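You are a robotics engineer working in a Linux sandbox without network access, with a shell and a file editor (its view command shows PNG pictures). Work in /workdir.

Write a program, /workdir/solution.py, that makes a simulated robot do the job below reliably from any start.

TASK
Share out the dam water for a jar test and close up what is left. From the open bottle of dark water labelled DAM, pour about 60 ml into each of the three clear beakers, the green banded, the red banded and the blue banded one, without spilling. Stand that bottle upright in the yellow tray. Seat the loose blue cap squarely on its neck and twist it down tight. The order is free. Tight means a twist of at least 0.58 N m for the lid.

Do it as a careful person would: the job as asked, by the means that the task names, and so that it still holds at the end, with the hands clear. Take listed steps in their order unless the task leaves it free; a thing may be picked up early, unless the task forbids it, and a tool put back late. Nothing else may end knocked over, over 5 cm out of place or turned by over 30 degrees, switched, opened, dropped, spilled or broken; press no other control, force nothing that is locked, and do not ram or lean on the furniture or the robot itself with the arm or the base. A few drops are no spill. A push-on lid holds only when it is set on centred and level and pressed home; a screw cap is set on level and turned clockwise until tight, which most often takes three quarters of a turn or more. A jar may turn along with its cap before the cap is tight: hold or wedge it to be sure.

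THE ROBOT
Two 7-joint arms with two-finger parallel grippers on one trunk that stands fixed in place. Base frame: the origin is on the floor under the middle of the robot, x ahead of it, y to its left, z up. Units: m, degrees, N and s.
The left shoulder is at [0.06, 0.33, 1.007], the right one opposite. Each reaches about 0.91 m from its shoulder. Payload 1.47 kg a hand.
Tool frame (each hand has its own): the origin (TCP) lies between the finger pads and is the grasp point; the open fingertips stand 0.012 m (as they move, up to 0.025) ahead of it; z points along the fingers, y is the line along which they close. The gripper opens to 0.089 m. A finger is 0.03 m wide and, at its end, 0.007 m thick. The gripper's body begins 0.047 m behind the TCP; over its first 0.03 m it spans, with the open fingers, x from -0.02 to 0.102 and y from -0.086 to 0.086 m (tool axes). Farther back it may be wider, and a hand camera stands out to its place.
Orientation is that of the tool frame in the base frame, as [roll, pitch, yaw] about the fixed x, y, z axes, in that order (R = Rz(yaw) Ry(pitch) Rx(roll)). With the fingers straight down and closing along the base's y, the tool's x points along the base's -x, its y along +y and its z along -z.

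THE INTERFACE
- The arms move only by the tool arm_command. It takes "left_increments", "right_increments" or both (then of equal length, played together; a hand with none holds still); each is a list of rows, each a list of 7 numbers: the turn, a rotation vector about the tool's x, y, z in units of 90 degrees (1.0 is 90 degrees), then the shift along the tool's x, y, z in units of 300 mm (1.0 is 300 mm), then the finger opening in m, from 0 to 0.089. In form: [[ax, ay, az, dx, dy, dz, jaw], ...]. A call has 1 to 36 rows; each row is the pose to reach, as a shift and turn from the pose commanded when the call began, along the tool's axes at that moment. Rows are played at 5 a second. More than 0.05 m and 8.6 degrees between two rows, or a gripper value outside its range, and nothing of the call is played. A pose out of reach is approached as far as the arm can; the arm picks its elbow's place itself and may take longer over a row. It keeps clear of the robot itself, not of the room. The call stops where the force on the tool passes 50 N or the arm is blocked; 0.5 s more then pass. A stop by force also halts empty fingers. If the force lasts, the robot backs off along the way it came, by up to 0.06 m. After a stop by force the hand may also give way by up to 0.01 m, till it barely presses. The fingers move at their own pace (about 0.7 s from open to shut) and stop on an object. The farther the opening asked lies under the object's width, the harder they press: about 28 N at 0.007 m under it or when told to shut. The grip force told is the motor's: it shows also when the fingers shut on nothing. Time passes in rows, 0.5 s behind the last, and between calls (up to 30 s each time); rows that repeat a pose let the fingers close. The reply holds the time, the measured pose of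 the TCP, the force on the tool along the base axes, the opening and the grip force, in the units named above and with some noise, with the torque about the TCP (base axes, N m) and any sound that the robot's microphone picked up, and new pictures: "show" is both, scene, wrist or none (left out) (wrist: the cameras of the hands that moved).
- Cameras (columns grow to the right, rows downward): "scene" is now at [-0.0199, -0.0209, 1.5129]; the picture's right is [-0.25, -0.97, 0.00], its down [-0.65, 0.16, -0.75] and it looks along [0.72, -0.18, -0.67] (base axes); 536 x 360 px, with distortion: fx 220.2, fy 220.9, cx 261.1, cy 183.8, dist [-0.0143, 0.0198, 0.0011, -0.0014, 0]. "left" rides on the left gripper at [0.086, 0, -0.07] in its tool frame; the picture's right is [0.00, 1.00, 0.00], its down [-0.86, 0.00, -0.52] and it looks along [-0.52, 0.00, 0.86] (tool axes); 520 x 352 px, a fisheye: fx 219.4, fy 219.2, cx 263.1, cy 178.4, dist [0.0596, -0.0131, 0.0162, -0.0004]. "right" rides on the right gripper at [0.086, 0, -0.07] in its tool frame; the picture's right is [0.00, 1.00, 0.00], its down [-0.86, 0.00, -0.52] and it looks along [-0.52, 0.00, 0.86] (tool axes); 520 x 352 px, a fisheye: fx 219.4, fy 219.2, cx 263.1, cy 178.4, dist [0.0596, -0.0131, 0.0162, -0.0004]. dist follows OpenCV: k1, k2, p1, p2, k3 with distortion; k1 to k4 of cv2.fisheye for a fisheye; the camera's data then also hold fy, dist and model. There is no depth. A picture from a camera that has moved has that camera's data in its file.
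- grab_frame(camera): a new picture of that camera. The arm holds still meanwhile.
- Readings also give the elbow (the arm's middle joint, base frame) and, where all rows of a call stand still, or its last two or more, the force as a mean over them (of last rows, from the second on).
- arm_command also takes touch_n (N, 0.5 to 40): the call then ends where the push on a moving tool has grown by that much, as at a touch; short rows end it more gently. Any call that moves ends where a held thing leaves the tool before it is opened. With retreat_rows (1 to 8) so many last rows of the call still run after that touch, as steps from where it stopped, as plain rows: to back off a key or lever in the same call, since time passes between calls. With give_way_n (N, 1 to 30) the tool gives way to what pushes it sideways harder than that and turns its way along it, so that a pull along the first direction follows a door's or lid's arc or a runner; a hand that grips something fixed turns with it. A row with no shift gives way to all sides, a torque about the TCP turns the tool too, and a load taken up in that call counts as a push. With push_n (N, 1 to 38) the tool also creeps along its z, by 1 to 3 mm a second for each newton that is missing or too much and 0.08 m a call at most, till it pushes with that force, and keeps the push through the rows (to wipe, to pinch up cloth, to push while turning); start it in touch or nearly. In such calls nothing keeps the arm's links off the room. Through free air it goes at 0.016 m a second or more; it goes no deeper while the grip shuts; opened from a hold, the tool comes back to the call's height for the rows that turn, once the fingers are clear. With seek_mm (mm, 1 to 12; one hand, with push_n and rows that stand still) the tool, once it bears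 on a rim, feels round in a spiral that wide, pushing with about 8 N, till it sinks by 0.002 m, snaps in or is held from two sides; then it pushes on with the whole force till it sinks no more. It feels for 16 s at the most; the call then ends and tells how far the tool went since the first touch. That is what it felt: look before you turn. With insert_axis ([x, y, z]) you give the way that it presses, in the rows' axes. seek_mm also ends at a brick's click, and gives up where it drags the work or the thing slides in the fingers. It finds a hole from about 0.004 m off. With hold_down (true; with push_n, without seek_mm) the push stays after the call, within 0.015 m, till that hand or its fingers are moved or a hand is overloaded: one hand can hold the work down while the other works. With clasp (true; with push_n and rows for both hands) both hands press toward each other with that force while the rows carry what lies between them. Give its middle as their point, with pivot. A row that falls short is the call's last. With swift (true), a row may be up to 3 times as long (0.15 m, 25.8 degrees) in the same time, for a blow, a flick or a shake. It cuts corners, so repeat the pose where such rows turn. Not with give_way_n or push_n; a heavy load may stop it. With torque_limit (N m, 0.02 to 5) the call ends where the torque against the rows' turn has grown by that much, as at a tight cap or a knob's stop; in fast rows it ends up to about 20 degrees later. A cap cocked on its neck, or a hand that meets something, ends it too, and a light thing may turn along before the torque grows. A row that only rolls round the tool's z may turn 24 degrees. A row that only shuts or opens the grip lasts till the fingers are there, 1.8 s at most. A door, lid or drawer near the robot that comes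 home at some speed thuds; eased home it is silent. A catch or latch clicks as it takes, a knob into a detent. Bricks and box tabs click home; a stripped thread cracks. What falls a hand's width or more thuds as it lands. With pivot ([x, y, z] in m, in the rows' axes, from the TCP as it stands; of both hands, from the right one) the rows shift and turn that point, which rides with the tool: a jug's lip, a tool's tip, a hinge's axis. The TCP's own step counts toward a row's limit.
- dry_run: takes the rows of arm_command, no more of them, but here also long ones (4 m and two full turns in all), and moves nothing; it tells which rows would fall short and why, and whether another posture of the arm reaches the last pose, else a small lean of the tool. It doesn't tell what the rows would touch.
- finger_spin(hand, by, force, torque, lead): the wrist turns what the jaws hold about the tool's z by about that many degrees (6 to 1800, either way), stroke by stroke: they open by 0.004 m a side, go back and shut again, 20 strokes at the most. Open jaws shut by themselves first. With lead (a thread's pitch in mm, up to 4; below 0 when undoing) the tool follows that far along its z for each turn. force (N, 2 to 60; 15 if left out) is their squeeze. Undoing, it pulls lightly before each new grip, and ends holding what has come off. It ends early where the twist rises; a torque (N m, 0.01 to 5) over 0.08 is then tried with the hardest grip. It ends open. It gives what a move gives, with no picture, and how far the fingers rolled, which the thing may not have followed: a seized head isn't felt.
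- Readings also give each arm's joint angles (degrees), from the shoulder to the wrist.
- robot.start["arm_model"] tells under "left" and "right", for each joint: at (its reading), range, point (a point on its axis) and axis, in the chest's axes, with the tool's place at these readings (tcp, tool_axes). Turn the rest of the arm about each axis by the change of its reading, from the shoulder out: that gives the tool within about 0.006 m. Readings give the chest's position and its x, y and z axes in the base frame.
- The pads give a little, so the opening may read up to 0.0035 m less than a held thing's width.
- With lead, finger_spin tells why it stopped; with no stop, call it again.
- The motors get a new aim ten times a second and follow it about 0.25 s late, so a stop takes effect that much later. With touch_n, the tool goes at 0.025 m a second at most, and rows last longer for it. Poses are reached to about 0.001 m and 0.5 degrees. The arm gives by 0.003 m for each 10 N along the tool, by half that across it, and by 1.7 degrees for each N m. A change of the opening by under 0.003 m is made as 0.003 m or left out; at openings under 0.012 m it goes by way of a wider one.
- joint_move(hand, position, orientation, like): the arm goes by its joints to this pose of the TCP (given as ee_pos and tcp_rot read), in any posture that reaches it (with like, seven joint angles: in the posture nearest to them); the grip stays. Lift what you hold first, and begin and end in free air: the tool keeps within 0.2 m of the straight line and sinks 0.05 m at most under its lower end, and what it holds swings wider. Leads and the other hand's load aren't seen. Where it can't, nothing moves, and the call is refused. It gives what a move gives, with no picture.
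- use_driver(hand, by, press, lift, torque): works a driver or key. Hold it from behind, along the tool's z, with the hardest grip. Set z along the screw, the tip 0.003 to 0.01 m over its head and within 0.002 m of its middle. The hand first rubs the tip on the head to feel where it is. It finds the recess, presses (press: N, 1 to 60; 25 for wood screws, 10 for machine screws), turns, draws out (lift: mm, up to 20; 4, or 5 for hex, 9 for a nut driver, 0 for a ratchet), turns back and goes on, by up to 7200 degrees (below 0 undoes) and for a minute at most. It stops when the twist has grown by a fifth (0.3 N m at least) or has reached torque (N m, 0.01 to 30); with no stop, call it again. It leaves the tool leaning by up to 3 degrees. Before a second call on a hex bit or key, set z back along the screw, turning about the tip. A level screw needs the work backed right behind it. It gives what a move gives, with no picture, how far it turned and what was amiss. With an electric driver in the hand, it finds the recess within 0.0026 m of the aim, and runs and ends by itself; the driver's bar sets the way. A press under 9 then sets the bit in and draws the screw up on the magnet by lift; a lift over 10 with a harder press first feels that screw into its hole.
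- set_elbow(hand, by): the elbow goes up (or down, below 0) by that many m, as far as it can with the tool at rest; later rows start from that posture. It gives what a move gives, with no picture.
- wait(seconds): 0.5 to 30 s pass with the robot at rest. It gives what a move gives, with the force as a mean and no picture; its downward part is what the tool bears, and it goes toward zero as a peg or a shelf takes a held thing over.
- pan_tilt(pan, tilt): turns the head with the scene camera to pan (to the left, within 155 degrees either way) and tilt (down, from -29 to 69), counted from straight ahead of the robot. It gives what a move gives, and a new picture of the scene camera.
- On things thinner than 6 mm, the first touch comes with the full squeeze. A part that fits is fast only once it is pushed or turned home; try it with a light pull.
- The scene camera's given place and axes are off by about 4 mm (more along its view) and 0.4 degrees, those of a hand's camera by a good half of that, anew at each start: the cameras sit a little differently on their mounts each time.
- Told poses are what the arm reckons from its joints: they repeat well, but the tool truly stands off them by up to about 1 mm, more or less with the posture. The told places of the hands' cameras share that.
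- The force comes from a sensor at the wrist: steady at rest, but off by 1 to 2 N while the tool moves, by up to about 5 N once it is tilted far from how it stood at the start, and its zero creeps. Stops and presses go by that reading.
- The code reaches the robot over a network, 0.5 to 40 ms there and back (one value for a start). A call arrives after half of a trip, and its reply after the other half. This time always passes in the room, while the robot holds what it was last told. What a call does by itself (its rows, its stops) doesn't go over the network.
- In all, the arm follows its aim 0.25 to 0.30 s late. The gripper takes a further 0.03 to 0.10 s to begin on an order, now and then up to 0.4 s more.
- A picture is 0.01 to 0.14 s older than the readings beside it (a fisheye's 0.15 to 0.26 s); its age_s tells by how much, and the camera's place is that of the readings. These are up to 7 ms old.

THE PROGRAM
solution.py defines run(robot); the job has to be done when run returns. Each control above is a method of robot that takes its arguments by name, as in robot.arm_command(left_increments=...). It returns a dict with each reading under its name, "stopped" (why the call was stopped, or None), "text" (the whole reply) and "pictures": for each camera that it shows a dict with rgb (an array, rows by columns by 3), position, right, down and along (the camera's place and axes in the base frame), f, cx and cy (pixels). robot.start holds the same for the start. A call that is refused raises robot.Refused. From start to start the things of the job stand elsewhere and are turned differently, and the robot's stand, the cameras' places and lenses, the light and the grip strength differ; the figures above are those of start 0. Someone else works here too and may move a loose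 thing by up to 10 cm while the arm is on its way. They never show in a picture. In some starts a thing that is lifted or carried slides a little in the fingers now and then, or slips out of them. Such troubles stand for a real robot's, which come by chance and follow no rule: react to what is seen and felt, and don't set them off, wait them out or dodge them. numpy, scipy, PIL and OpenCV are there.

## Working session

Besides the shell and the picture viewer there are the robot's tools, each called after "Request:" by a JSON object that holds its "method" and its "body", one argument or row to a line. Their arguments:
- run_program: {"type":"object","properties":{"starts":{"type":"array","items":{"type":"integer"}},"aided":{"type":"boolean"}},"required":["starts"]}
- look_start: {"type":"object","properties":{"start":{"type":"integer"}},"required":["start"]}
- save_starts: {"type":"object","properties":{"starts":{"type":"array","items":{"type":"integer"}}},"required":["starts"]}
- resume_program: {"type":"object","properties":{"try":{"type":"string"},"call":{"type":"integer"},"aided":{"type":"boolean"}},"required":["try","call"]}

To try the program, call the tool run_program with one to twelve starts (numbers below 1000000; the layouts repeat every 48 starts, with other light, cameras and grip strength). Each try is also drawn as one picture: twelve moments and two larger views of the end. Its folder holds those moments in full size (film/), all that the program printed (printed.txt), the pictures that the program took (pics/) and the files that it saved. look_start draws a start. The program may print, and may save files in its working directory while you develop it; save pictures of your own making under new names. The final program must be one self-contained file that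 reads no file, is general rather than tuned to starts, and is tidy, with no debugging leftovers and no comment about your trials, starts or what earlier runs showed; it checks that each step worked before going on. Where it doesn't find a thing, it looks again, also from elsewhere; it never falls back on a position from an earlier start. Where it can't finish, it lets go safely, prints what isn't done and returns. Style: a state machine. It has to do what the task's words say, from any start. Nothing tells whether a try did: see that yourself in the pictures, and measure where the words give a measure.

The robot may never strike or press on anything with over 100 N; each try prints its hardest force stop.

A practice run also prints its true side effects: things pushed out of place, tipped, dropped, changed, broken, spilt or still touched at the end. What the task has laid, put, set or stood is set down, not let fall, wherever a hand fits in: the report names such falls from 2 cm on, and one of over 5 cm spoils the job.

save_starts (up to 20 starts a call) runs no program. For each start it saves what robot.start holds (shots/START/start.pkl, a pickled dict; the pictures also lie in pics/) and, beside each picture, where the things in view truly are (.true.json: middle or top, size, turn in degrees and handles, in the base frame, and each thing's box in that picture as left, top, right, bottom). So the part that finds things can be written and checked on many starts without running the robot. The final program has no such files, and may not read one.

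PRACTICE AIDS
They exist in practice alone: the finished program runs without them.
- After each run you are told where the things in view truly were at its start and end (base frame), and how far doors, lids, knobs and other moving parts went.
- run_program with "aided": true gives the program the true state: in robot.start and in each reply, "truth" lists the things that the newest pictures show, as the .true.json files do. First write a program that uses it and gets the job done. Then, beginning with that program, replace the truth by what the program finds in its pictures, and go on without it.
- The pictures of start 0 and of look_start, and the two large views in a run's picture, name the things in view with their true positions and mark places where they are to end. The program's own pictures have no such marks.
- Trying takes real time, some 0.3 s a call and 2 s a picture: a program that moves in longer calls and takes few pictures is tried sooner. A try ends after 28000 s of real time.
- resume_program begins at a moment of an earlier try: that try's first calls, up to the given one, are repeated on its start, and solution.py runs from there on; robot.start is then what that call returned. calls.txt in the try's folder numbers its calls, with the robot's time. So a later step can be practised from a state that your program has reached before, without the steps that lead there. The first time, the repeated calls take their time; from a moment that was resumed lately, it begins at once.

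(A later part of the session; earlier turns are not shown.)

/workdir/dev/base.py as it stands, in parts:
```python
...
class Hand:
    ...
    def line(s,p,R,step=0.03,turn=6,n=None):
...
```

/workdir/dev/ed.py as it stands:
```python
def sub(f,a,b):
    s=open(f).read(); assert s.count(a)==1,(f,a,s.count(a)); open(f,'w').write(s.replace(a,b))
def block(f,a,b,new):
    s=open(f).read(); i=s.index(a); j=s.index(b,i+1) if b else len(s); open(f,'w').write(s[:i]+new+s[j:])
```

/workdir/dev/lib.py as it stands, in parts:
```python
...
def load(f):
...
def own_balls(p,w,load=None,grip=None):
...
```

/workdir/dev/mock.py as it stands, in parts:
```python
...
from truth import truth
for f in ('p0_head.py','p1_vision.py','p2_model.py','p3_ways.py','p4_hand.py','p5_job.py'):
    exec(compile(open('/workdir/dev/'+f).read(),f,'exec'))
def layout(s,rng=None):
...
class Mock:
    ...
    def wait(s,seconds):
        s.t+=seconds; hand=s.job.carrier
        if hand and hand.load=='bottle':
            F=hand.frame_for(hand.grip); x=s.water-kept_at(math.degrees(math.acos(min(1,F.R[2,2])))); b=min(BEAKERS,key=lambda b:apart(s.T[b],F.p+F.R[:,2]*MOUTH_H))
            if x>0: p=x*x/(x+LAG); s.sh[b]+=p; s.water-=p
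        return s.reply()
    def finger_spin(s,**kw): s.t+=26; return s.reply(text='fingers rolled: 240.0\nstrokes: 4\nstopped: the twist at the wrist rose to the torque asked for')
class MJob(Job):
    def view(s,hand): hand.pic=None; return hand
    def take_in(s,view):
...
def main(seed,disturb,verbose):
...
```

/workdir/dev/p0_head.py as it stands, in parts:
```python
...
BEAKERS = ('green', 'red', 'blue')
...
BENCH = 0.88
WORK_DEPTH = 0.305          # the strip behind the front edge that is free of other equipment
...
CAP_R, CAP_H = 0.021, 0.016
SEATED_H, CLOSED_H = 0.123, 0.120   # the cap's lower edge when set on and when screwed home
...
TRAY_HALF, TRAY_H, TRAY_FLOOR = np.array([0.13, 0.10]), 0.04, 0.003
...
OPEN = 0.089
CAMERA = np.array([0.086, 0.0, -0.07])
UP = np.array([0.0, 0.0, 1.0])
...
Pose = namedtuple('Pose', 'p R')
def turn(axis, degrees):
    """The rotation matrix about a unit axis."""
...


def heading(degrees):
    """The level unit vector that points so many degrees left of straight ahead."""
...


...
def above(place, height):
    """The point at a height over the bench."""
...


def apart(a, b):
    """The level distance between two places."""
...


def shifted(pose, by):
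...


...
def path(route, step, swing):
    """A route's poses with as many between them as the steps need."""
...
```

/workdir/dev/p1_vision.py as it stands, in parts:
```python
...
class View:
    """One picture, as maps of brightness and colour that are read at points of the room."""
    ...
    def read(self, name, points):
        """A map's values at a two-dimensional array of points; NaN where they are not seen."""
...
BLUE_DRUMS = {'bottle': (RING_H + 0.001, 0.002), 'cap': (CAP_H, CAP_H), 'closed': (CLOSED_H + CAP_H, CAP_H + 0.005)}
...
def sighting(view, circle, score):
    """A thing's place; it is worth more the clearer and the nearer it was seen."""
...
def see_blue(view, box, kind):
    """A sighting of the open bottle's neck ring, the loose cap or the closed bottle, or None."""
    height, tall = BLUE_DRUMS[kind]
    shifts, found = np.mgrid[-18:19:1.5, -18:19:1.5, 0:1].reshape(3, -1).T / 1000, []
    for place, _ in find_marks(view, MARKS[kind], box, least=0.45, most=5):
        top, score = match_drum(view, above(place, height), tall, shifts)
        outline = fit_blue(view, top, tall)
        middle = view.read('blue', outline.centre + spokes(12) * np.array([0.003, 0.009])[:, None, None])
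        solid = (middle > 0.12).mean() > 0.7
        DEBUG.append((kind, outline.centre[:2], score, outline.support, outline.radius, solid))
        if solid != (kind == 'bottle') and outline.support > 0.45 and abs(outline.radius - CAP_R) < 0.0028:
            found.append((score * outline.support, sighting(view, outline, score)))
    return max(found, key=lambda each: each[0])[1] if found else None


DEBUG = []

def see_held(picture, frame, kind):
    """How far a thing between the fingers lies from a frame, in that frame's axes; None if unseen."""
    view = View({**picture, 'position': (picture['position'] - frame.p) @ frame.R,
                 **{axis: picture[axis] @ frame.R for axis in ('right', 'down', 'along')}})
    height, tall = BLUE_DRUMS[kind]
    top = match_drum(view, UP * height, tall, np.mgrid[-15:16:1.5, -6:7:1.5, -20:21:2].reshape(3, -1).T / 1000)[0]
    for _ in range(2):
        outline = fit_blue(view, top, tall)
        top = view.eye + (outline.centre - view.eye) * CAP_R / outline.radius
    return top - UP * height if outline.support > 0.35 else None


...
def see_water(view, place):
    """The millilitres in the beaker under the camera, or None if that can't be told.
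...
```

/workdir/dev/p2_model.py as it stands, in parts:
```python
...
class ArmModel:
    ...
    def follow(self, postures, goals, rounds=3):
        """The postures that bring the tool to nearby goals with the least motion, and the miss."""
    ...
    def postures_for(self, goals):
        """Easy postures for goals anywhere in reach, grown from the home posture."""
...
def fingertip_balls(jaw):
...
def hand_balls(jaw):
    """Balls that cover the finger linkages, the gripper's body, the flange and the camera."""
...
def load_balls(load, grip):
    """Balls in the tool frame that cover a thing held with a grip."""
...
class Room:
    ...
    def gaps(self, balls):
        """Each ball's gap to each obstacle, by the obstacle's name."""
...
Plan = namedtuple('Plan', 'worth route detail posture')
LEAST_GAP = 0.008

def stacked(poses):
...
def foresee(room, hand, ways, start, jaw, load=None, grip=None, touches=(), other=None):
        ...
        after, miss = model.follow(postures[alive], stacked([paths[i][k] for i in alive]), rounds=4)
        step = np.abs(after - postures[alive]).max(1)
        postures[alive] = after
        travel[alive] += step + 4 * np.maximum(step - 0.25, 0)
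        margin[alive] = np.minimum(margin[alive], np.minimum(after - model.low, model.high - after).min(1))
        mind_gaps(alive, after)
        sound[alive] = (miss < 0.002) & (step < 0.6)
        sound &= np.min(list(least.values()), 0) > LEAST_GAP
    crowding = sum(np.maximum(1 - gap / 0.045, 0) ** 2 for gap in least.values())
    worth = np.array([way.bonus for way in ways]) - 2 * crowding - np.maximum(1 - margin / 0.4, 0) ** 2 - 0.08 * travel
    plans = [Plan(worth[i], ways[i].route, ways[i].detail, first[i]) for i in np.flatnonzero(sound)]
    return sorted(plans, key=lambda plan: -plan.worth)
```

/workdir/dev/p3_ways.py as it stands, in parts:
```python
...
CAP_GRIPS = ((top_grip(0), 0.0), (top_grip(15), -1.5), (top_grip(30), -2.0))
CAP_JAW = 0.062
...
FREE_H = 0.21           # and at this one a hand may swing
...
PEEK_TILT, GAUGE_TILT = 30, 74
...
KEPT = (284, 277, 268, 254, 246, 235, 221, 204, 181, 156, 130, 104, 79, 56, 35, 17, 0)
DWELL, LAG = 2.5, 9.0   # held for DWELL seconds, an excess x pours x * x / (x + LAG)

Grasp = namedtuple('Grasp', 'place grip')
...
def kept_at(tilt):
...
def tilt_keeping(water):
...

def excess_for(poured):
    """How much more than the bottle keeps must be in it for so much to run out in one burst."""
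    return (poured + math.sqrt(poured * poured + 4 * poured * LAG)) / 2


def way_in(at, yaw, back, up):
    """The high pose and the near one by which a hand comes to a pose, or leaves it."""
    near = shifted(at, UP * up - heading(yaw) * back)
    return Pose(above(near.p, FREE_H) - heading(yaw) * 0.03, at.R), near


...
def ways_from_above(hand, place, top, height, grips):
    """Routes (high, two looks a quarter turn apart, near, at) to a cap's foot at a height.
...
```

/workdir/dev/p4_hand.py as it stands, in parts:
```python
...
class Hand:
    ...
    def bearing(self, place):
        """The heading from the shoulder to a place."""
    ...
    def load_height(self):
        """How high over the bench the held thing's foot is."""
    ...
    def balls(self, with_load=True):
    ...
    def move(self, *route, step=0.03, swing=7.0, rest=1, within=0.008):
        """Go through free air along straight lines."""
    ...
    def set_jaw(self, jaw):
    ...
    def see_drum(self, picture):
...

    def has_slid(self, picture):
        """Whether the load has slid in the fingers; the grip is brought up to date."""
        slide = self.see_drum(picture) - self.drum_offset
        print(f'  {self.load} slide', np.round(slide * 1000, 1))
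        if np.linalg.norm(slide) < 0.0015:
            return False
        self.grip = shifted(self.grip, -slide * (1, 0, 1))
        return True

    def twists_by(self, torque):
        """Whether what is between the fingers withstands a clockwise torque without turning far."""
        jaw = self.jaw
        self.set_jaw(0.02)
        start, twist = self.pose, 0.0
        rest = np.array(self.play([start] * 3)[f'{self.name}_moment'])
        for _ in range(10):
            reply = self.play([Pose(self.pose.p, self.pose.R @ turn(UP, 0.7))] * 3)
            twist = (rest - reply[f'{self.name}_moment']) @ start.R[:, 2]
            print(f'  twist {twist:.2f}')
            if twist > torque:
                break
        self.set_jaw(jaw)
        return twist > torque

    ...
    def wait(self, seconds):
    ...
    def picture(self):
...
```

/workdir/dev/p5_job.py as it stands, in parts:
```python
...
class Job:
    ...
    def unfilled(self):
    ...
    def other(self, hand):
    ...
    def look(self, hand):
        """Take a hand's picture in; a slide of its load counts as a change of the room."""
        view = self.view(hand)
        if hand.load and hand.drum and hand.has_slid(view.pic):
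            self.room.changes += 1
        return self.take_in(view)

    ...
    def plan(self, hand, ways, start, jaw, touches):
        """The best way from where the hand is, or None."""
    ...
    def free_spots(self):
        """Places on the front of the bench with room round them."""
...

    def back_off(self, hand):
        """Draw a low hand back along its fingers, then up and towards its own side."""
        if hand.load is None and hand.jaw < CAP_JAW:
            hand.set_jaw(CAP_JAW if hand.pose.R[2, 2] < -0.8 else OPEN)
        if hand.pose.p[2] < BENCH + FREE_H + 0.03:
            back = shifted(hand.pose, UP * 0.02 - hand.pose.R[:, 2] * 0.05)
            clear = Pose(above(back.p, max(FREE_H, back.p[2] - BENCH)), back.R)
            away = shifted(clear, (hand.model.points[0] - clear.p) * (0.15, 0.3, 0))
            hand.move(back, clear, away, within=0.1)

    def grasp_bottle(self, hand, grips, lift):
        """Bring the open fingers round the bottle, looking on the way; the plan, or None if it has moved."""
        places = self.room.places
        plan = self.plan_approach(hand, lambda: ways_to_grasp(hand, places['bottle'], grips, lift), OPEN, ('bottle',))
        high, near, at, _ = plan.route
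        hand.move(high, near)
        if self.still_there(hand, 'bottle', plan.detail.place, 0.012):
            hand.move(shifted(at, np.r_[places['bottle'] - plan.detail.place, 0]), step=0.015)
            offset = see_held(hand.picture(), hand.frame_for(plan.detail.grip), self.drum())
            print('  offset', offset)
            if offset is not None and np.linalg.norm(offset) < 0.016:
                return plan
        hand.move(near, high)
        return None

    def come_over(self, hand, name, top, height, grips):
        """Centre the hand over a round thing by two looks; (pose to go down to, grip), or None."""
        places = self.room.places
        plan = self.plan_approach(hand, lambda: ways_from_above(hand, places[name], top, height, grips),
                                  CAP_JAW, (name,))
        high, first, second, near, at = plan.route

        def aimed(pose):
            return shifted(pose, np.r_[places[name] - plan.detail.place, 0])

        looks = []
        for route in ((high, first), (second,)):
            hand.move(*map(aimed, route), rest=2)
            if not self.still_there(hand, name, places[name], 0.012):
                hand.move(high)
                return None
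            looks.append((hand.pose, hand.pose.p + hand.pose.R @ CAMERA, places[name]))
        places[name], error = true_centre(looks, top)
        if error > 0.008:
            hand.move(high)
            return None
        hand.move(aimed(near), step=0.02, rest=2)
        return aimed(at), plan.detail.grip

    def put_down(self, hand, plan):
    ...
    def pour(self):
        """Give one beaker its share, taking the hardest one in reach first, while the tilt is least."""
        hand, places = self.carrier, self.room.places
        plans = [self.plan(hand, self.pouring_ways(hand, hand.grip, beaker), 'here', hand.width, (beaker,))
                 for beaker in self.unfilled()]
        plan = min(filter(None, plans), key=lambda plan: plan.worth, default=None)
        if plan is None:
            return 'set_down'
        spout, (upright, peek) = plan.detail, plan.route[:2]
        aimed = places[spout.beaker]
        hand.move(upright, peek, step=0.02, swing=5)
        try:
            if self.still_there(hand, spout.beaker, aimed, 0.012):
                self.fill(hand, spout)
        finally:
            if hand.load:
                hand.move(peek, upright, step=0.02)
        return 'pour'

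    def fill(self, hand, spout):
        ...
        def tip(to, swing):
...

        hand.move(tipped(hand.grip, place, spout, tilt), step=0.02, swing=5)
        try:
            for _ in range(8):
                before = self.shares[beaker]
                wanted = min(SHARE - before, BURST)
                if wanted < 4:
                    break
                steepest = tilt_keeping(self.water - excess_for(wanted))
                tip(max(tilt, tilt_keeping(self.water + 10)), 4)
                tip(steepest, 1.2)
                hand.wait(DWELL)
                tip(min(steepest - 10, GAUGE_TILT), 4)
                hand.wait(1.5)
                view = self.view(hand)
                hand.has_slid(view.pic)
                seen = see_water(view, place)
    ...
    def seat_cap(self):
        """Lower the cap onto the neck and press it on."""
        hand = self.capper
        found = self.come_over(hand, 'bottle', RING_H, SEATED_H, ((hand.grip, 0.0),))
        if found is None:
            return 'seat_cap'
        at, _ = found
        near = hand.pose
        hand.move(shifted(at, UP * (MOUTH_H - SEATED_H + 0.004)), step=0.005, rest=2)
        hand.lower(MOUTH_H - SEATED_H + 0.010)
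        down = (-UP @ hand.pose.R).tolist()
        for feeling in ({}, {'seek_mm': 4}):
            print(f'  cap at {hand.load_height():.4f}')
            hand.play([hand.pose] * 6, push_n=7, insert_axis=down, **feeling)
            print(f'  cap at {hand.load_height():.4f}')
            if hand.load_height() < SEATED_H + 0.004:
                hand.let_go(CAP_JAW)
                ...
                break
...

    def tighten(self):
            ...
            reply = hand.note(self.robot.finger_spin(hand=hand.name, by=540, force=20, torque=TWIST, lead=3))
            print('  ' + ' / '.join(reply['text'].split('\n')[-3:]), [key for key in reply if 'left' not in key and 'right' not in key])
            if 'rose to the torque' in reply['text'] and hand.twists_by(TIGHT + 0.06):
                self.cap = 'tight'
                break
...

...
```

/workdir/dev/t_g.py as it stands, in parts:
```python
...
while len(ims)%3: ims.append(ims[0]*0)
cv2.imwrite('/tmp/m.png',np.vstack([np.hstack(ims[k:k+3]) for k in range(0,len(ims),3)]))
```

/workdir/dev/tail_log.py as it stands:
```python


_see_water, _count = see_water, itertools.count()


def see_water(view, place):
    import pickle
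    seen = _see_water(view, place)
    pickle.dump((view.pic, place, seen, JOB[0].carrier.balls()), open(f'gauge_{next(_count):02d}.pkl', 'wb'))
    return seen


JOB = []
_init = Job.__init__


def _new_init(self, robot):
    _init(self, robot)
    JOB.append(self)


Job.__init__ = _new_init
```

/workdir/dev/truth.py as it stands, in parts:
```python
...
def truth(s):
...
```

```bash
cd /workdir/dev && cat > t_blue.py <<'PY'
from lib import *
E=json.load(open('edges.json'))
def show(f,kind,T,e):
    p=load(f); v=View(p,own_balls(p,.089)); DEBUG.clear(); r=see_blue(v,(e,e+WORK_DEPTH,-.8,.8),kind)
    good=[d for d in DEBUG if T is not None and apart(d[1],T)<.025]; bad=[d for d in DEBUG if d not in good] if not good else [d for d in DEBUG if apart(d[1],T)>=.025]
    fm=lambda d:'%.2f/%.2f/%.1f/%d'%(d[2],d[3],d[4]*1e3,d[5])
    return '%s %s %s'%(kind[:2],'--' if r is None else '%.0f'%(1e3*apart(r.place,T if T is not None else (0,0))),fm(good[0]) if good else '')+(' [x %s]'%fm(max(bad,key=lambda d:d[2]*d[3])) if bad and max(d[2]*d[3] for d in bad)>.2 else '')
for s in range(1,13):
    d=f'/workdir/runs/009_start{s}/pics/'; T=truth(s); e=E[str(s)]['edge']
    print(s,' | '.join(show(sorted(glob.glob(d+f'*_{c}.png'))[-1],k,t,e) for c in ('left','right') for k,t in (('bottle',T['bottle']),('cap',E[str(s)]['cap']))))
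for f,T in (('015_start3/pics/211_left',(.653,.16)),('015_start3/pics/208_left',(.653,.16)),('015_start1/pics/210_right',(.685,.285)),('015_start1/pics/207_right',(.685,.285)),('015_start3/pics/204_left',(.653,.16)),('015_start3/pics/203_right',(.653,.16)),('015_start3/pics/175_left',(.653,.16)),('015_start3/pics/177_left',(.653,.16))):
    print(f,show('/workdir/runs/'+f,'closed',T,.6 if 'rt3' in f else .55))
PY
sed -i 's/bad=\[d for d in DEBUG if d not in good\] if not good else/bad=DEBUG if not good else/' t_blue.py; python3 t_blue.py
```

```text
1 bo 4 0.62/1.00/23.2/0 | ca 2 1.00/0.88/19.7/1 | bo 1 0.87/1.00/21.9/0 | ca 2 0.99/0.73/19.8/1
2 bo 2 0.77/1.00/22.3/0 | ca 3 1.00/0.90/18.9/1 [x 0.48/0.71/17.2/0] | bo 1 0.51/0.60/23.7/0 | ca 4 0.94/0.70/18.6/1 [x 0.45/0.60/16.1/0]
3 bo 6 0.77/1.00/22.6/0 | ca 6 1.00/0.83/19.7/1 | bo 3 0.59/0.96/23.0/0 | ca 0 0.96/0.85/19.2/1
4 bo -- 0.64/0.95/23.9/0 | ca 6 1.00/0.89/20.3/1 | bo 6 0.74/1.00/22.5/0 | ca 5 0.97/0.84/20.1/1
5 bo 3 0.69/1.00/22.2/0 | ca 5 1.00/0.93/18.9/1 | bo --  | ca 7 0.77/0.51/20.2/1
6 bo 5 0.71/0.90/22.7/0 | ca 4 1.00/0.89/19.1/1 | bo 4 0.47/0.85/23.7/0 | ca 2 0.93/0.89/19.6/1
7 bo 3 0.70/1.00/22.8/0 | ca 3 1.00/0.85/19.7/1 | bo 2 0.56/0.90/23.2/0 | ca 3 0.93/0.80/19.5/1
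8 bo 6 0.84/1.00/21.9/0 | ca 4 1.00/0.75/19.5/1 | bo 5 0.57/0.90/23.5/0 | ca 3 0.95/0.68/19.5/1
9 bo 5 0.57/0.81/23.6/0 | ca 5 1.00/0.84/19.5/1 | bo 5 0.61/0.94/23.2/0 | ca 4 0.99/0.82/18.6/1
10 bo 2 0.65/0.95/23.2/0 | ca 3 1.00/0.90/19.5/1 | bo 11 0.67/1.00/23.1/0 | ca 9 0.98/0.77/19.7/1
11 bo 4 0.82/1.00/22.1/0 | ca 6 1.00/0.70/19.8/1 | bo 7 0.57/0.79/23.6/0 | ca 6 0.99/1.00/19.5/1
12 bo 5 0.78/1.00/22.4/0 | ca 4 1.00/0.85/19.9/1 | bo 6 0.59/0.92/23.1/0 | ca 4 0.96/0.52/20.9/1
015_start3/pics/211_left cl 7 1.00/0.96/21.1/1
015_start3/pics/208_left cl 7 1.00/1.00/20.9/1
015_start1/pics/210_right cl 2 1.00/1.00/20.6/1
015_start1/pics/207_right cl 1 1.00/0.97/21.2/1
015_start3/pics/204_left cl 7 1.00/1.00/20.1/1 [x 0.66/0.50/20.5/1]
015_start3/pics/203_right cl 2 1.00/0.91/19.8/1
015_start3/pics/175_left cl 6 1.00/0.96/20.9/1 [x 0.70/0.43/20.3/1]
015_start3/pics/177_left cl 4 1.00/0.95/20.8/1
```

```bash
cd /workdir && ls runs/015_start3 | head -30; sed -n 158,192p runs/015_start3/calls.txt | tr '\n' ';'; ls runs/015_start3/film
```

```text
calls.txt
film
film.png
gauge_00.pkl
gauge_01.pkl
gauge_02.pkl
gauge_03.pkl
gauge_04.pkl
gauge_05.pkl
gauge_06.pkl
pics
printed.txt
side_blue.pkl
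side_green.pkl
side_red.pkl
solution.py
158 291.2 s arm_command;159 292.9 s arm_command;160 294.1 s arm_command;161 294.8 s arm_command;162 296.4 s arm_command;163 300.0 s arm_command;164 301.1 s arm_command;165 304.6 s joint_move;166 305.9 s arm_command;167 308.9 s joint_move;168 310.4 s joint_move;169 312.8 s joint_move;170 312.8 s grab_frame;171 312.9 s grab_frame;172 315.4 s joint_move;173 318.1 s joint_move;174 318.1 s grab_frame;175 318.5 s dry_run;176 321.2 s arm_command;177 321.2 s grab_frame;178 324.2 s arm_command;179 325.4 s arm_command;180 326.1 s joint_move;181 327.3 s arm_command;182 330.3 s joint_move;183 332.1 s joint_move;184 333.6 s joint_move;185 333.6 s grab_frame;186 333.7 s grab_frame;187 335.8 s joint_move;188 337.2 s joint_move;189 337.2 s grab_frame;190 337.3 s grab_frame;191 340.1 s joint_move;192 342.5 s joint_move;00_0s.png
01_24s.png
02_44s.png
03_70s.png
04_95s.png
05_117s.png
06_145s.png
07_176s.png
08_224s.png
09_300s.png
10_354s.png
11_430s.png
```

View /workdir/runs/015_start3/film.png

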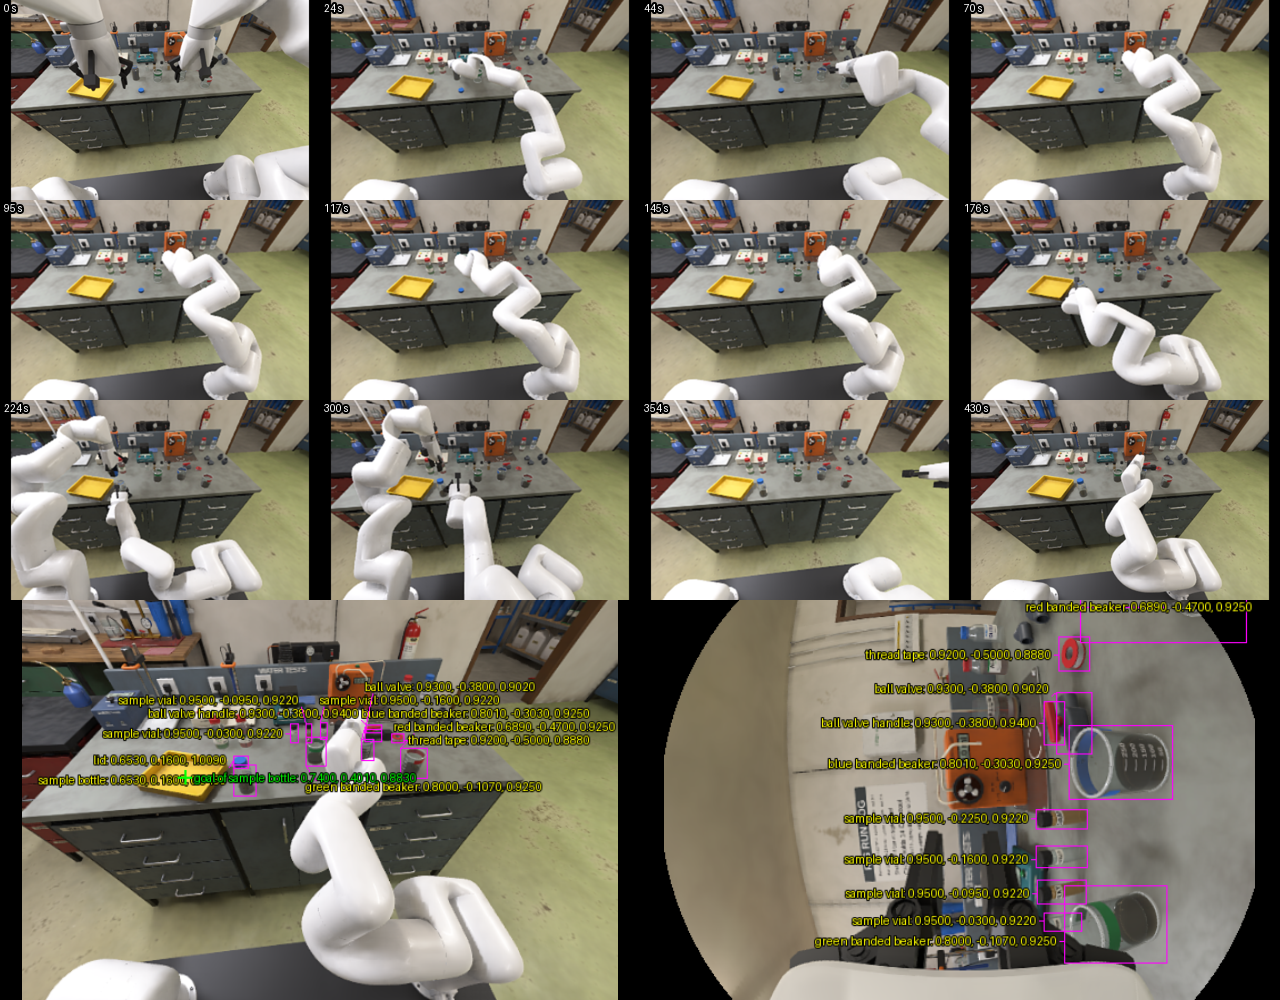

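```bash
cd /workdir/dev && python3 - <<'PY'
from ed import *
f='p1_vision.py'
block(f,"        DEBUG.append((kind","def see_held(",'''        sized = abs(outline.radius - CAP_R) < 0.002 + np.linalg.norm(top - view.eye) / view.pic['f']
        if solid != (kind == 'bottle') and sized and outline.support > 0.45 and score > (0.72 if solid else 0.45):
            found.append((score * outline.support, sighting(view, outline, score)))
    return max(found, key=lambda each: each[0])[1] if found else None


''')
f='p3_ways.py'
block(f,"def excess_for(","def way_in(",'''def lagging(poured):
    """What the bottle still holds beyond what it keeps, when a burst has poured so much."""
    return 4.0 + 0.2 * poured


''')
sub(f,"DWELL, LAG = 2.5, 9.0   # held for DWELL seconds, an excess x pours x * x / (x + LAG)\n","DWELL = 2.5             # seconds that a burst stays at its steepest\n")
f='p4_hand.py'
block(f,"    def has_slid(","    def twists_by(",'''    def has_slid(self, picture):
        """Whether the load has slid in the fingers; if so, the grip is brought up to date."""
        slide = self.see_drum(picture) - self.drum_offset
        sight = UP * BLUE_DRUMS[self.drum][0] - self.grip.p - self.grip.R @ CAMERA
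        in_depth = sight * (slide @ sight) / (sight @ sight)
        if np.linalg.norm(slide - 0.7 * in_depth) < 0.0015:
            return False
        print(f'  the {self.load} has slid by {1000 * np.linalg.norm(slide):.0f} mm', np.round(slide * 1000, 1))
        self.grip = shifted(self.grip, -slide * (1, 0, 1))
        return True

''')
f='p5_job.py'
sub(f,"""        if hand.load and hand.drum and hand.has_slid(view.pic):
            self.room.changes += 1
""","""        if hand.load and hand.drum and hand.has_slid(view.pic) and hand.load == 'bottle':
            self.room.changes += 1
""")
sub(f,"a slide of its load counts as a change of the room","a slide of the carried bottle counts as a change of the room")
block(f,"    def back_off(","    def grasp_bottle(",'''    def back_off(self, hand):
        """Draw a hand back along its fingers, then up and towards its own shoulder, as far as it goes."""
        if hand.load is None and hand.jaw < CAP_JAW:
            hand.set_jaw(CAP_JAW if hand.pose.R[2, 2] < -0.8 else OPEN)
        if hand.pose.p[2] < BENCH + 0.17:
            hand.move(shifted(hand.pose, -hand.pose.R[:, 2] * 0.04), within=1.0)
        for height, inward, aside in ((0.17, 0.03, 0.0), (FREE_H + 0.02, 0.07, 0.06)):
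            pose = hand.pose
            if pose.p[2] < BENCH + height:
                by = np.array([0, hand.side * aside, 0]) - heading(hand.bearing(pose.p)) * inward
                hand.move(Pose(above(pose.p + by, height), pose.R), within=1.0)

''')
sub(f,"""        hand.move(aimed(near), step=0.02, rest=2)
        return aimed(at), plan.detail.grip
""","""        grip = hand.grip if hand.load else plan.detail.grip
        at = shifted(aimed(at), at.R @ grip.R.T @ (grip.p - plan.detail.grip.p))
        hand.move(shifted(at, near.p - plan.route[-1].p), step=0.02, rest=2)
        return at, grip
""")
block(f,"                steepest = tilt_keeping(","        finally:\n            if hand.load:\n                tip(",'''                steepest = tilt_keeping(self.water - wanted - lagging(wanted))
                tip(max(tilt, tilt_keeping(self.water + 10)), 4)
                tip(steepest, 1.2)
                hand.wait(DWELL)
                tip(min(steepest - 10, GAUGE_TILT), 4)
                hand.wait(1.5)
                view = self.view(hand)
                hand.has_slid(view.pic)
                seen = see_water(view, place)
                print(f'  {beaker}: steepest {steepest:.1f}, expected {before + wanted:.1f}, seen {seen}')
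                poured = wanted if seen is None else max(seen - before, 0.0)
                self.gauged = self.gauged or (seen is not None and poured > 20)
                self.shares[beaker] += poured
                self.water = kept_at(steepest) + lagging(poured)
''')
sub(f,"""            print(f'  cap at {hand.load_height():.4f}')
            if hand.load_height() < SEATED_H""","""            hand.has_slid(hand.picture())
            print(f'  cap at {hand.load_height():.4f}')
            if hand.load_height() < SEATED_H""")
sub(f,"""            print('  ' + ' / '.join(reply['text'].split('\\n')[-3:]), [key for key in reply if 'left' not in key and 'right' not in key])
""","""            self.turned += reply['fingers rolled']
            print('  ' + ' / '.join(reply['text'].split('\\n')[-3:]))
""")
sub(f,"            print('  offset', offset)\n","")
sub('mock.py',"p=x*x/(x+LAG)","p=max(x-4,0)/1.2")
sub('mock.py',"return s.reply(text='fingers rolled: 240.0\\nstrokes: 4\\nstopped: the twist at the wrist rose to the torque asked for')","return {**s.reply(text='fingers rolled: 240.0\\nstrokes: 4\\nstopped: the twist at the wrist rose to the torque asked for'),'fingers rolled':240.}")
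s=open('tail_log.py').read()
s=s.replace("""    _init(self, robot)
    JOB.append(self)
""","""    _init(self, _Logged(robot))
    JOB.append(self)
""").replace("JOB = []\n",'''JOB = []


class _Logged:
    def __init__(self, robot):
        self._robot, self._n = robot, 0

    def __getattr__(self, name):
        attr = getattr(self._robot, name)
        if name in ('start', 'Refused'):
            return attr

        def call(**kw):
            import sys
            self._n += 1
            stack, f = [], sys._getframe(1)
            while f and len(stack) < 5:
                stack.append(f.f_code.co_name); f = f.f_back
            try:
                reply = attr(**kw)
            except Exception as e:
                open('log.txt', 'a').write(f'{self._n} {name} {stack} REFUSED {e}\\n'); raise
            text = reply.get('text', '')
            odd = [l for l in text.split('\\n') if not l.startswith(('left_', 'right_', 't:', 'chest', 'head', 'truth'))]
            hands = {k: np.round(v, 4).tolist() for k, v in reply.items() if k.endswith(('ee_pos', 'ft_force', 'width', 'angles', 'moment'))}
            pics = ''
            open('log.txt', 'a').write(f'{self._n} {name} {"<".join(stack)} t={reply.get("t")} {odd}\\n    {hands}\\n')
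            return reply
        return call


''')
open('tail_log.py','w').write(s)
PY
for s in 5 13 18 22 34 39 41 43; do echo "== $s"; python3 mock.py -v $s | awk '/^recover/{exit} {print}' | grep -v steepest | tail -n +1 | (head -1; tail -5) | cut -c1-220; done
```

```text
== 5
{'bottle': [0.595, -0.015], 'green': [0.693, -0.032], 'red': [0.725, -0.182], 'blue': [0.612, 0.123], 'tray': [0.675, 0.624, -97.0], 'cap': [0.595, 0.37]}
== 13
{'bottle': [0.595, -0.295], 'green': [0.589, -0.006], 'red': [0.726, -0.113], 'blue': [0.62, 0.148], 'tray': [0.729, 0.494, -90.0], 'cap': [0.63, 0.236]}
== 18
{'bottle': [0.595, -0.155], 'green': [0.767, -0.158], 'red': [0.706, -0.272], 'blue': [0.704, -0.059], 'tray': [0.723, 0.426, -32.0], 'cap': [0.63, 0.067]}
== 22
{'bottle': [0.71, 0.117], 'green': [0.735, -0.031], 'red': [0.688, -0.288], 'blue': [0.578, -0.03], 'tray': [0.721, 0.317, -92.0], 'cap': [0.63, 0.101]}
== 34
{'bottle': [0.645, -0.225], 'green': [0.802, -0.247], 'red': [0.698, -0.504], 'blue': [0.828, -0.365], 'tray': [0.704, 0.232, -89.0]}
== 39
{'bottle': [0.595, -0.225], 'green': [0.584, -0.1], 'red': [0.637, -0.492], 'blue': [0.59, -0.339], 'tray': [0.694, 0.243, 51.0], 'cap': [0.63, -0.024]}
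== 41
{'bottle': [0.769, -0.175], 'green': [0.662, -0.339], 'red': [0.666, -0.562], 'blue': [0.639, -0.22], 'tray': [0.634, 0.128, 91.0], 'cap': [0.63, -0.101]}
== 43
{'bottle': [0.7, 0.055], 'green': [0.613, -0.148], 'red': [0.631, -0.587], 'blue': [0.591, -0.331], 'tray': [0.681, 0.31, 91.0], 'cap': [0.63, -0.245]}
```

```bash
cd /workdir/dev && for s in 5 13 18 22 34 39 41 43; do echo "== $s"; python3 mock.py -v $s > /tmp/o.txt; awk '/^recover/{exit} {print}' /tmp/o.txt | grep -v steepest | tail -5 | cut -c1-200; done; cat > plot.py <<'PY'
from mock import *
def draw(S):
    ims=[]
    for s in S:
        _,T,e=layout(s); im=np.full((250,620,3),255,np.uint8); px=lambda p:(int((.78-p[1])*400),int((1.0-p[0])*400))
        cv2.line(im,px((e,.8)),px((e,-.8)),(0,0,0)); cv2.line(im,px((e+WORK_DEPTH,.8)),px((e+WORK_DEPTH,-.8)),(160,160,160))
        for n,c,r in (('green',(0,160,0),.036),('red',(0,0,220),.036),('blue',(220,0,0),.036),('bottle',(40,40,40),.03),('cap',(255,160,0),.021)): cv2.circle(im,px(T[n]),int(r*400),c,-1)
        x,y,a=T['tray']; P=[px(np.array([x,y])+turn(UP,a)[:2,:2]@(TRAY_HALF*k)) for k in ((1,1),(1,-1),(-1,-1),(-1,1))]; cv2.polylines(im,[np.array(P)],True,(0,200,220),2)
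        for yy in (-.33,0,.33): cv2.line(im,px((.4,yy)),px((.43,yy)),(0,0,0))
        cv2.putText(im,str(s),(4,20),0,.7,(0,0,0)); ims.append(cv2.copyMakeBorder(im,1,1,1,1,0))
    if len(ims)%2: ims.append(ims[0]*0)
    cv2.imwrite('/tmp/m.png',np.vstack([np.hstack(ims[k:k+2]) for k in range(0,len(ims),2)]))
draw([int(a) for a in sys.argv[1:]])
PY
python3 plot.py 5 13 18 22 34 39 41 43
```

```text
== 5
steady_bottle
   plan right ('bottle',) -1.39 (array([ 0.595, -0.015]), 5)
seat_cap
   plan left ('bottle',) None 
  the left hand has no clear way to the bottle
== 13
   plan left ('blue',) -0.98 ('blue', -78, -60, 0.0)
pour
set_down
   plan left ('bottle',) None 
  no place to set the bottle down
== 18
   plan right ('bottle',) -2.42 (array([ 0.595, -0.155]), 22)
take_cap
   plan right ('cap',) -1.56 (array([0.63 , 0.067]), 90)
   plan right ('cap',) None 
  no way to carry the cap
== 22
pour
   plan left ('red',) None 
set_down
   plan left ('bottle',) None 
  no place to set the bottle down
== 34
   plan right ('bottle',) -0.21 (array([ 0.645, -0.225]), 22)
take_bottle
   plan right ('bottle',) -1.27 (array([ 0.645, -0.225]), 22)
stand_in_tray
   plan right ('bottle',) None 
== 39
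   plan right ('bottle',) -8.43 (array([ 0.595, -0.225]), 22)
take_cap
   plan right ('cap',) -3.86 (array([ 0.63 , -0.024]), 60)
   plan right ('cap',) None 
  no way to carry the cap
== 41
{'bottle': [0.769, -0.175], 'green': [0.662, -0.339], 'red': [0.666, -0.562], 'blue': [0.639, -0.22], 'tray': [0.634, 0.128, 91.0], 'cap': [0.63, -0.101]}
survey
take_bottle
   plan right ('bottle',) None 
  the right hand has no clear way to the bottle
== 43
   plan right ('blue',) -0.71 ('blue', 60, 60, 0.0)
pour
set_down
   plan right ('bottle',) None 
  no place to set the bottle down
```

View /tmp/m.png

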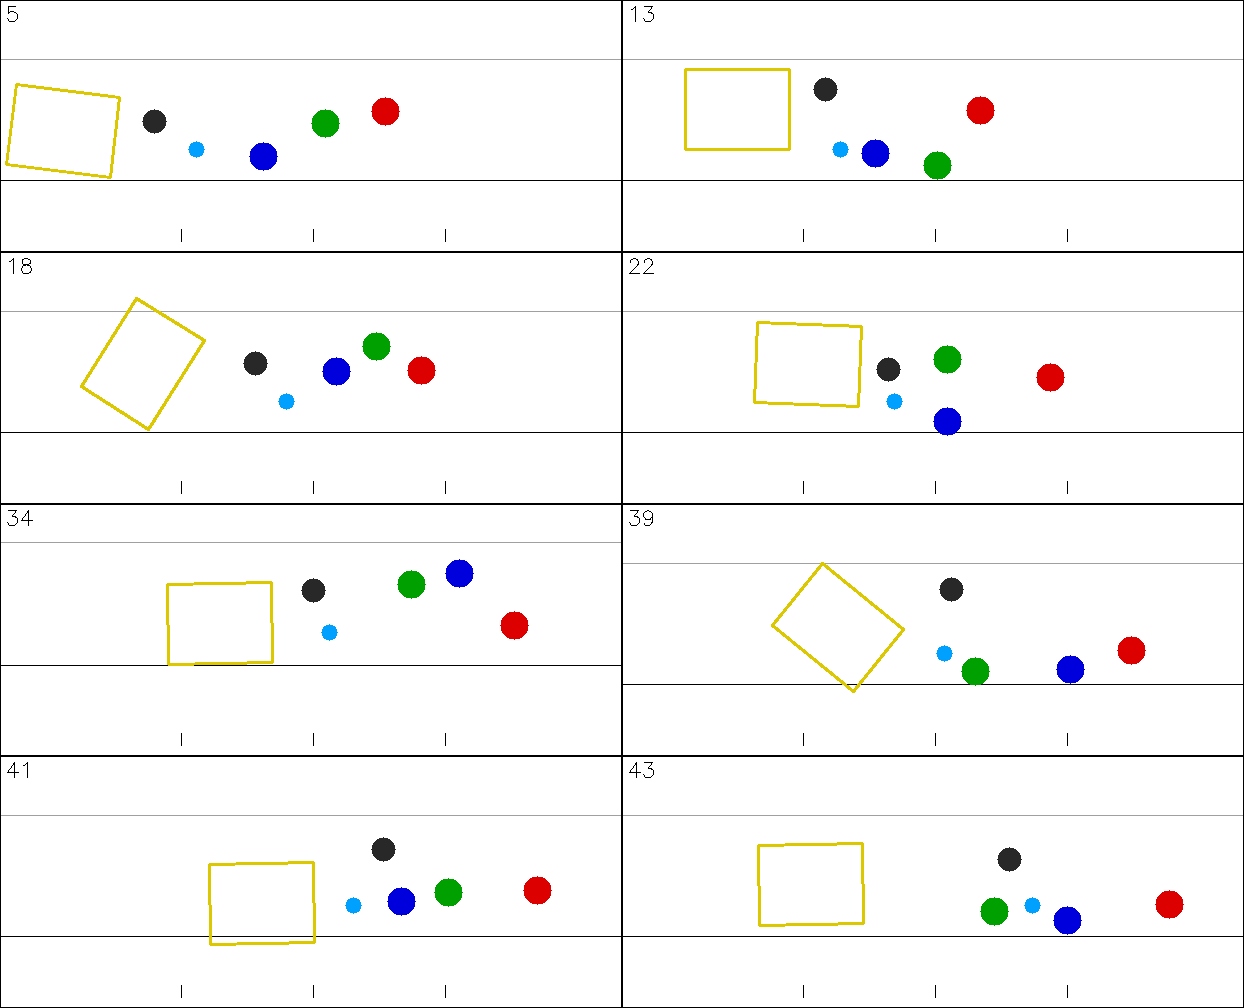

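```bash
cd /workdir/dev && python3 - <<'PY'
from ed import *
sub('p2_model.py',"LEAST_GAP = 0.008","LEAST_GAP = 0.003")
sub('p2_model.py',"crowding = sum(np.maximum(1 - gap / 0.045, 0) ** 2 for gap in least.values())","crowding = sum(np.maximum(1 - gap / 0.045, 0) ** 2 + 2 * np.maximum(1 - gap / 0.012, 0) for gap in least.values())")
PY
for s in 5 13 18 22 34 39 41 43; do echo "== $s"; python3 mock.py -v $s > /tmp/o.txt; tail -1 /tmp/o.txt; grep -q "^recover" /tmp/o.txt && awk '/^recover/{exit} {print}' /tmp/o.txt | grep -v steepest | tail -4 | cut -c1-200; done
```

```text
== 5
5 Not done: the cap is not tight; the bott takes 1 rec 6 cap left sim 466 cpu 13 worst [(-3.0, 'bottle', 'left'), (-2.8, 'red', 'left')]
   plan right ('bottle',) -1.62 (array([ 0.595, -0.015]), 5)
seat_cap
   plan left ('bottle',) None 
  the left hand has no clear way to the bottle
== 13
13 Not done: the cap is not tight; the bott takes 6 rec 6 cap None sim 307 cpu 10 worst [(-2.3, 'bottle', 'left'), (-2.2, 'bottle', 'left')]
pour
set_down
   plan left ('bottle',) None 
  no place to set the bottle down
== 18
18 Done. takes 2 rec 0 cap right sim 244 cpu 8 worst [(-3.2, 'cap', 'right'), (-2.4, 'bottle', 'right')]
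== 22
22 Not done: the red beaker has 0 ml; the c takes 1 rec 6 cap None sim 85 cpu 5 worst [(-2.6, 'bottle', 'left'), (-2.4, 'green', 'left')]
   plan left ('red',) None 
set_down
   plan left ('bottle',) None 
  no place to set the bottle down
== 34
34 Not done: the bottle is not in the tray takes 6 rec 1 cap right sim 304 cpu 15 worst [(-2.6, 'bottle', 'right'), (-1.8, 'bottle', 'right')]
take_bottle
   plan right ('bottle',) -1.72 (array([ 0.645, -0.225]), 22)
stand_in_tray
   plan right ('bottle',) None 
== 39
39 Done. takes 2 rec 0 cap right sim 245 cpu 7 worst [(-9.1, 'bottle', 'right'), (-4.6, 'cap', 'right')]
== 41
41 Done. takes 2 rec 0 cap left sim 258 cpu 6 worst [(-8.3, 'bottle', 'right'), (-6.2, 'bottle', 'right')]
== 43
43 Done. takes 2 rec 0 cap right sim 249 cpu 6 worst [(-11.7, 'bottle', 'right'), (-8.6, 'cap', 'right')]
```

```bash
cd /workdir/dev && cat > dbg.py <<'PY'
import mock,sys
from mock import *
def why(s,hand,ways,jaw,touches,start='here',load=None,grip=None,n=10):
    ways=list(ways); print('ways',len(ways),hand.name,start,touches,hand.pose.p.round(3),np.degrees(hand.posture).round(),file=sys.stderr)
    on=np.r_[fingertip_balls(jaw),load_balls(load,grip),hand_balls(jaw)]; O=s.other(hand).balls(False); m0=8+len(load_balls(load,grip)); R=[]
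    for w in ways:
        worst=(1,); bad=None
        P=path([hand.pose,*w.route] if start=='here' else w.route,.03,10); q=hand.posture[None] if start=='here' else hand.model.postures_for(stacked(P[:1]))
        for k,ps in enumerate(P):
            q,m=hand.model.follow(q,stacked([ps]),4); B=hand.model.balls(q,on)
            if m[0]>.002 and bad is None: bad=(k,np.degrees(q[0]).round().tolist())
            for nm,g in s.room.gaps(B).items():
                g=g[0].copy()
                if nm in('bench',*touches): g[:m0]=1
                worst=min(worst,(float(round(g.min(),4)),nm,str(int(g.argmin())-len(on)),k))
            if start=='here':
                D=cdist(B[0,:,:3],O[:,:3])-B[0,:,3:]-O[:,3]; worst=min(worst,(float(round(D.min(),4)),'arm',str([int(a) for a in np.unravel_index(D.argmin(),D.shape)]),k))
        R.append((bad is None,worst,len(P),bad))
    R.sort(key=lambda r:(-r[0],-r[1][0]))
    for r in R[:n//2]+[r for r in R if not r[0]][:n//2]: print(r,file=sys.stderr)
orig=MJob.plan
def plan(s,hand,ways,start,jaw,touches):
    ways=list(ways); p=orig(s,hand,ways,start,jaw,touches)
    if p is None and start=='here' and touches[0] not in BEAKERS:
        why(s,hand,ways[::max(1,len(ways)//150)],jaw,touches,'here',hand.load,hand.grip)
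        if not ways:
            print('spots',[np.round(x,3).tolist() for x in s.free_spots()][:40],file=sys.stderr)
            if not s.unfilled():
              for h in s.hands: why(s,h,ways_from_above(h,s.room.places['cap'],CAP_H,0.,CAP_GRIPS),CAP_JAW,('cap',),'there',n=6)
        sys.exit()
    return p
MJob.plan=plan
mock.main(int(sys.argv[1]),len(sys.argv)>2,True)
PY
for s in 5 13 22 34; do echo == $s; python3 dbg.py $s 2>&1 | cut -c1-400; done
```

```text
== 5
ways 28 left here ('bottle',) [0.575 0.225 1.091] [ 151.  -14. -132.   84.  -10.   86.   79.]
(False, (0.0638, 'blue', '-27', 23), 24, (6, [175.0, -27.0, -136.0, 68.0, -18.0, 92.0, 155.0]))
(False, (0.063, 'blue', '-27', 26), 27, (8, [175.0, -26.0, -138.0, 69.0, -17.0, 91.0, 173.0]))
(False, (0.052, 'arm', '[1, 25]', 9), 27, (9, [170.0, -13.0, -139.0, 86.0, -6.0, 74.0, 175.0]))
(False, (0.0439, 'blue', '-27', 29), 30, (9, [175.0, -22.0, -143.0, 73.0, -13.0, 90.0, 175.0]))
(False, (0.0435, 'blue', '-27', 29), 30, (10, [169.0, -11.0, -142.0, 88.0, -2.0, 75.0, 175.0]))
(False, (0.0638, 'blue', '-27', 23), 24, (6, [175.0, -27.0, -136.0, 68.0, -18.0, 92.0, 155.0]))
(False, (0.063, 'blue', '-27', 26), 27, (8, [175.0, -26.0, -138.0, 69.0, -17.0, 91.0, 173.0]))
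(False, (0.052, 'arm', '[1, 25]', 9), 27, (9, [170.0, -13.0, -139.0, 86.0, -6.0, 74.0, 175.0]))
(False, (0.0439, 'blue', '-27', 29), 30, (9, [175.0, -22.0, -143.0, 73.0, -13.0, 90.0, 175.0]))
(False, (0.0435, 'blue', '-27', 29), 30, (10, [169.0, -11.0, -142.0, 88.0, -2.0, 75.0, 175.0]))
== 13
ways 0 left here ('bottle',) [0.662 0.189 1.045] [-65.  71.  91. 102. -10.  44. -70.]
spots [[0.595, -0.4], [0.595, -0.365], [0.595, -0.33], [0.595, -0.295], [0.595, -0.26], [0.595, -0.225], [0.595, -0.19], [0.595, -0.155], [0.595, -0.12], [0.625, -0.4], [0.625, -0.365], [0.625, -0.33], [0.625, -0.295], [0.625, -0.26], [0.625, -0.225], [0.625, -0.19], [0.625, -0.155], [0.625, -0.12], [0.66, -0.4], [0.66, -0.365], [0.66, -0.33], [0.66, -0.295], [0.66, -0.26], [0.66, -0.225], [0.66, 
ways 84 right there ('cap',) [ 0.38 -0.58  1.2 ] [ 15. -64. -43. 135. -22.  46. -20.]
(True, (-0.0234, 'blue', '-13', 17), 18, None)
(True, (-0.0234, 'blue', '-13', 17), 18, None)
(True, (-0.0234, 'blue', '-13', 18), 19, None)
(False, (0.0034, 'bench', '-2', 2), 18, (0, [76.0, 87.0, 31.0, 30.0, -79.0, 124.0, 92.0]))
(False, (-0.0051, 'bench', '-18', 9), 17, (0, [72.0, 102.0, -4.0, 30.0, -103.0, 126.0, 7.0]))
(False, (-0.0118, 'blue', '-25', 4), 18, (0, [29.0, 110.0, 23.0, 30.0, 39.0, 158.0, 44.0]))
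ways 84 left there ('cap',) [0.662 0.189 1.045] [-65.  71.  91. 102. -10.  44. -70.]
(True, (0.0251, 'cap', '-19', 17), 18, None)
(True, (0.0251, 'cap', '-19', 17), 18, None)
(True, (0.0251, 'cap', '-19', 18), 19, None)
(False, (0.011, 'blue', '-22', 17), 18, (0, [-30.0, 21.0, 41.0, 76.0, 1.0, 88.0, 175.0]))
(False, (0.01, 'blue', '-20', 17), 19, (15, [83.0, 11.0, -80.0, 123.0, 33.0, 38.0, -58.0]))
(False, (0.0033, 'blue', '-18', 16), 17, (5, [-28.0, 16.0, 33.0, 101.0, 9.0, 55.0, 175.0]))
== 22
ways 180 left here ('bottle',) [ 0.523 -0.008  1.045] [122. -62. -85. 130. -17.  12. -51.]
(True, (-0.0045, 'blue', '0', 12), 21, None)
(True, (-0.0054, 'blue', '0', 12), 21, None)
(True, (-0.0061, 'blue', '-7', 12), 20, None)
(True, (-0.0073, 'blue', '0', 12), 21, None)
(True, (-0.0094, 'blue', '-6', 11), 20, None)
(False, (0.012, 'blue', '-26', 0), 28, (6, [175.0, -35.0, -127.0, 109.0, 6.0, -18.0, -34.0]))
(False, (0.0089, 'tray', '-18', 15), 24, (5, [175.0, -22.0, -131.0, 120.0, 40.0, -33.0, -45.0]))
(False, (0.0079, 'tray', '-18', 15), 24, (5, [175.0, -23.0, -132.0, 118.0, 42.0, -33.0, -47.0]))
(False, (0.0079, 'blue', '0', 12), 21, (8, [175.0, -76.0, -96.0, 57.0, -15.0, 54.0, -68.0]))
(False, (0.0077, 'tray', '-17', 19), 27, (5, [175.0, -30.0, -125.0, 116.0, 9.0, -22.0, -33.0]))
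== 34
ways 162 right here ('bottle',) [ 0.644 -0.263  1.047] [101. -71. -85. 114. -15.  36. -64.]
(False, (0.0583, 'bench', '-19', 20), 28, (11, [175.0, -29.0, -136.0, 110.0, 18.0, -22.0, -36.0]))
(False, (0.0583, 'bench', '-19', 20), 28, (11, [175.0, -29.0, -136.0, 110.0, 18.0, -22.0, -36.0]))
(False, (0.0506, 'tray', '-38', 22), 29, (13, [175.0, -37.0, -134.0, 101.0, 7.0, -15.0, -34.0]))
(False, (0.0493, 'green', '-36', 19), 29, (12, [175.0, -30.0, -139.0, 108.0, 24.0, -23.0, -40.0]))
(False, (0.0493, 'green', '-36', 19), 29, (12, [175.0, -30.0, -139.0, 108.0, 24.0, -23.0, -40.0]))
(False, (0.0583, 'bench', '-19', 20), 28, (11, [175.0, -29.0, -136.0, 110.0, 18.0, -22.0, -36.0]))
(False, (0.0583, 'bench', '-19', 20), 28, (11, [175.0, -29.0, -136.0, 110.0, 18.0, -22.0, -36.0]))
(False, (0.0506, 'tray', '-38', 22), 29, (13, [175.0, -37.0, -134.0, 101.0, 7.0, -15.0, -34.0]))
(False, (0.0493, 'green', '-36', 19), 29, (12, [175.0, -30.0, -139.0, 108.0, 24.0, -23.0, -40.0]))
(False, (0.0493, 'green', '-36', 19), 29, (12, [175.0, -30.0, -139.0, 108.0, 24.0, -23.0, -40.0]))
```

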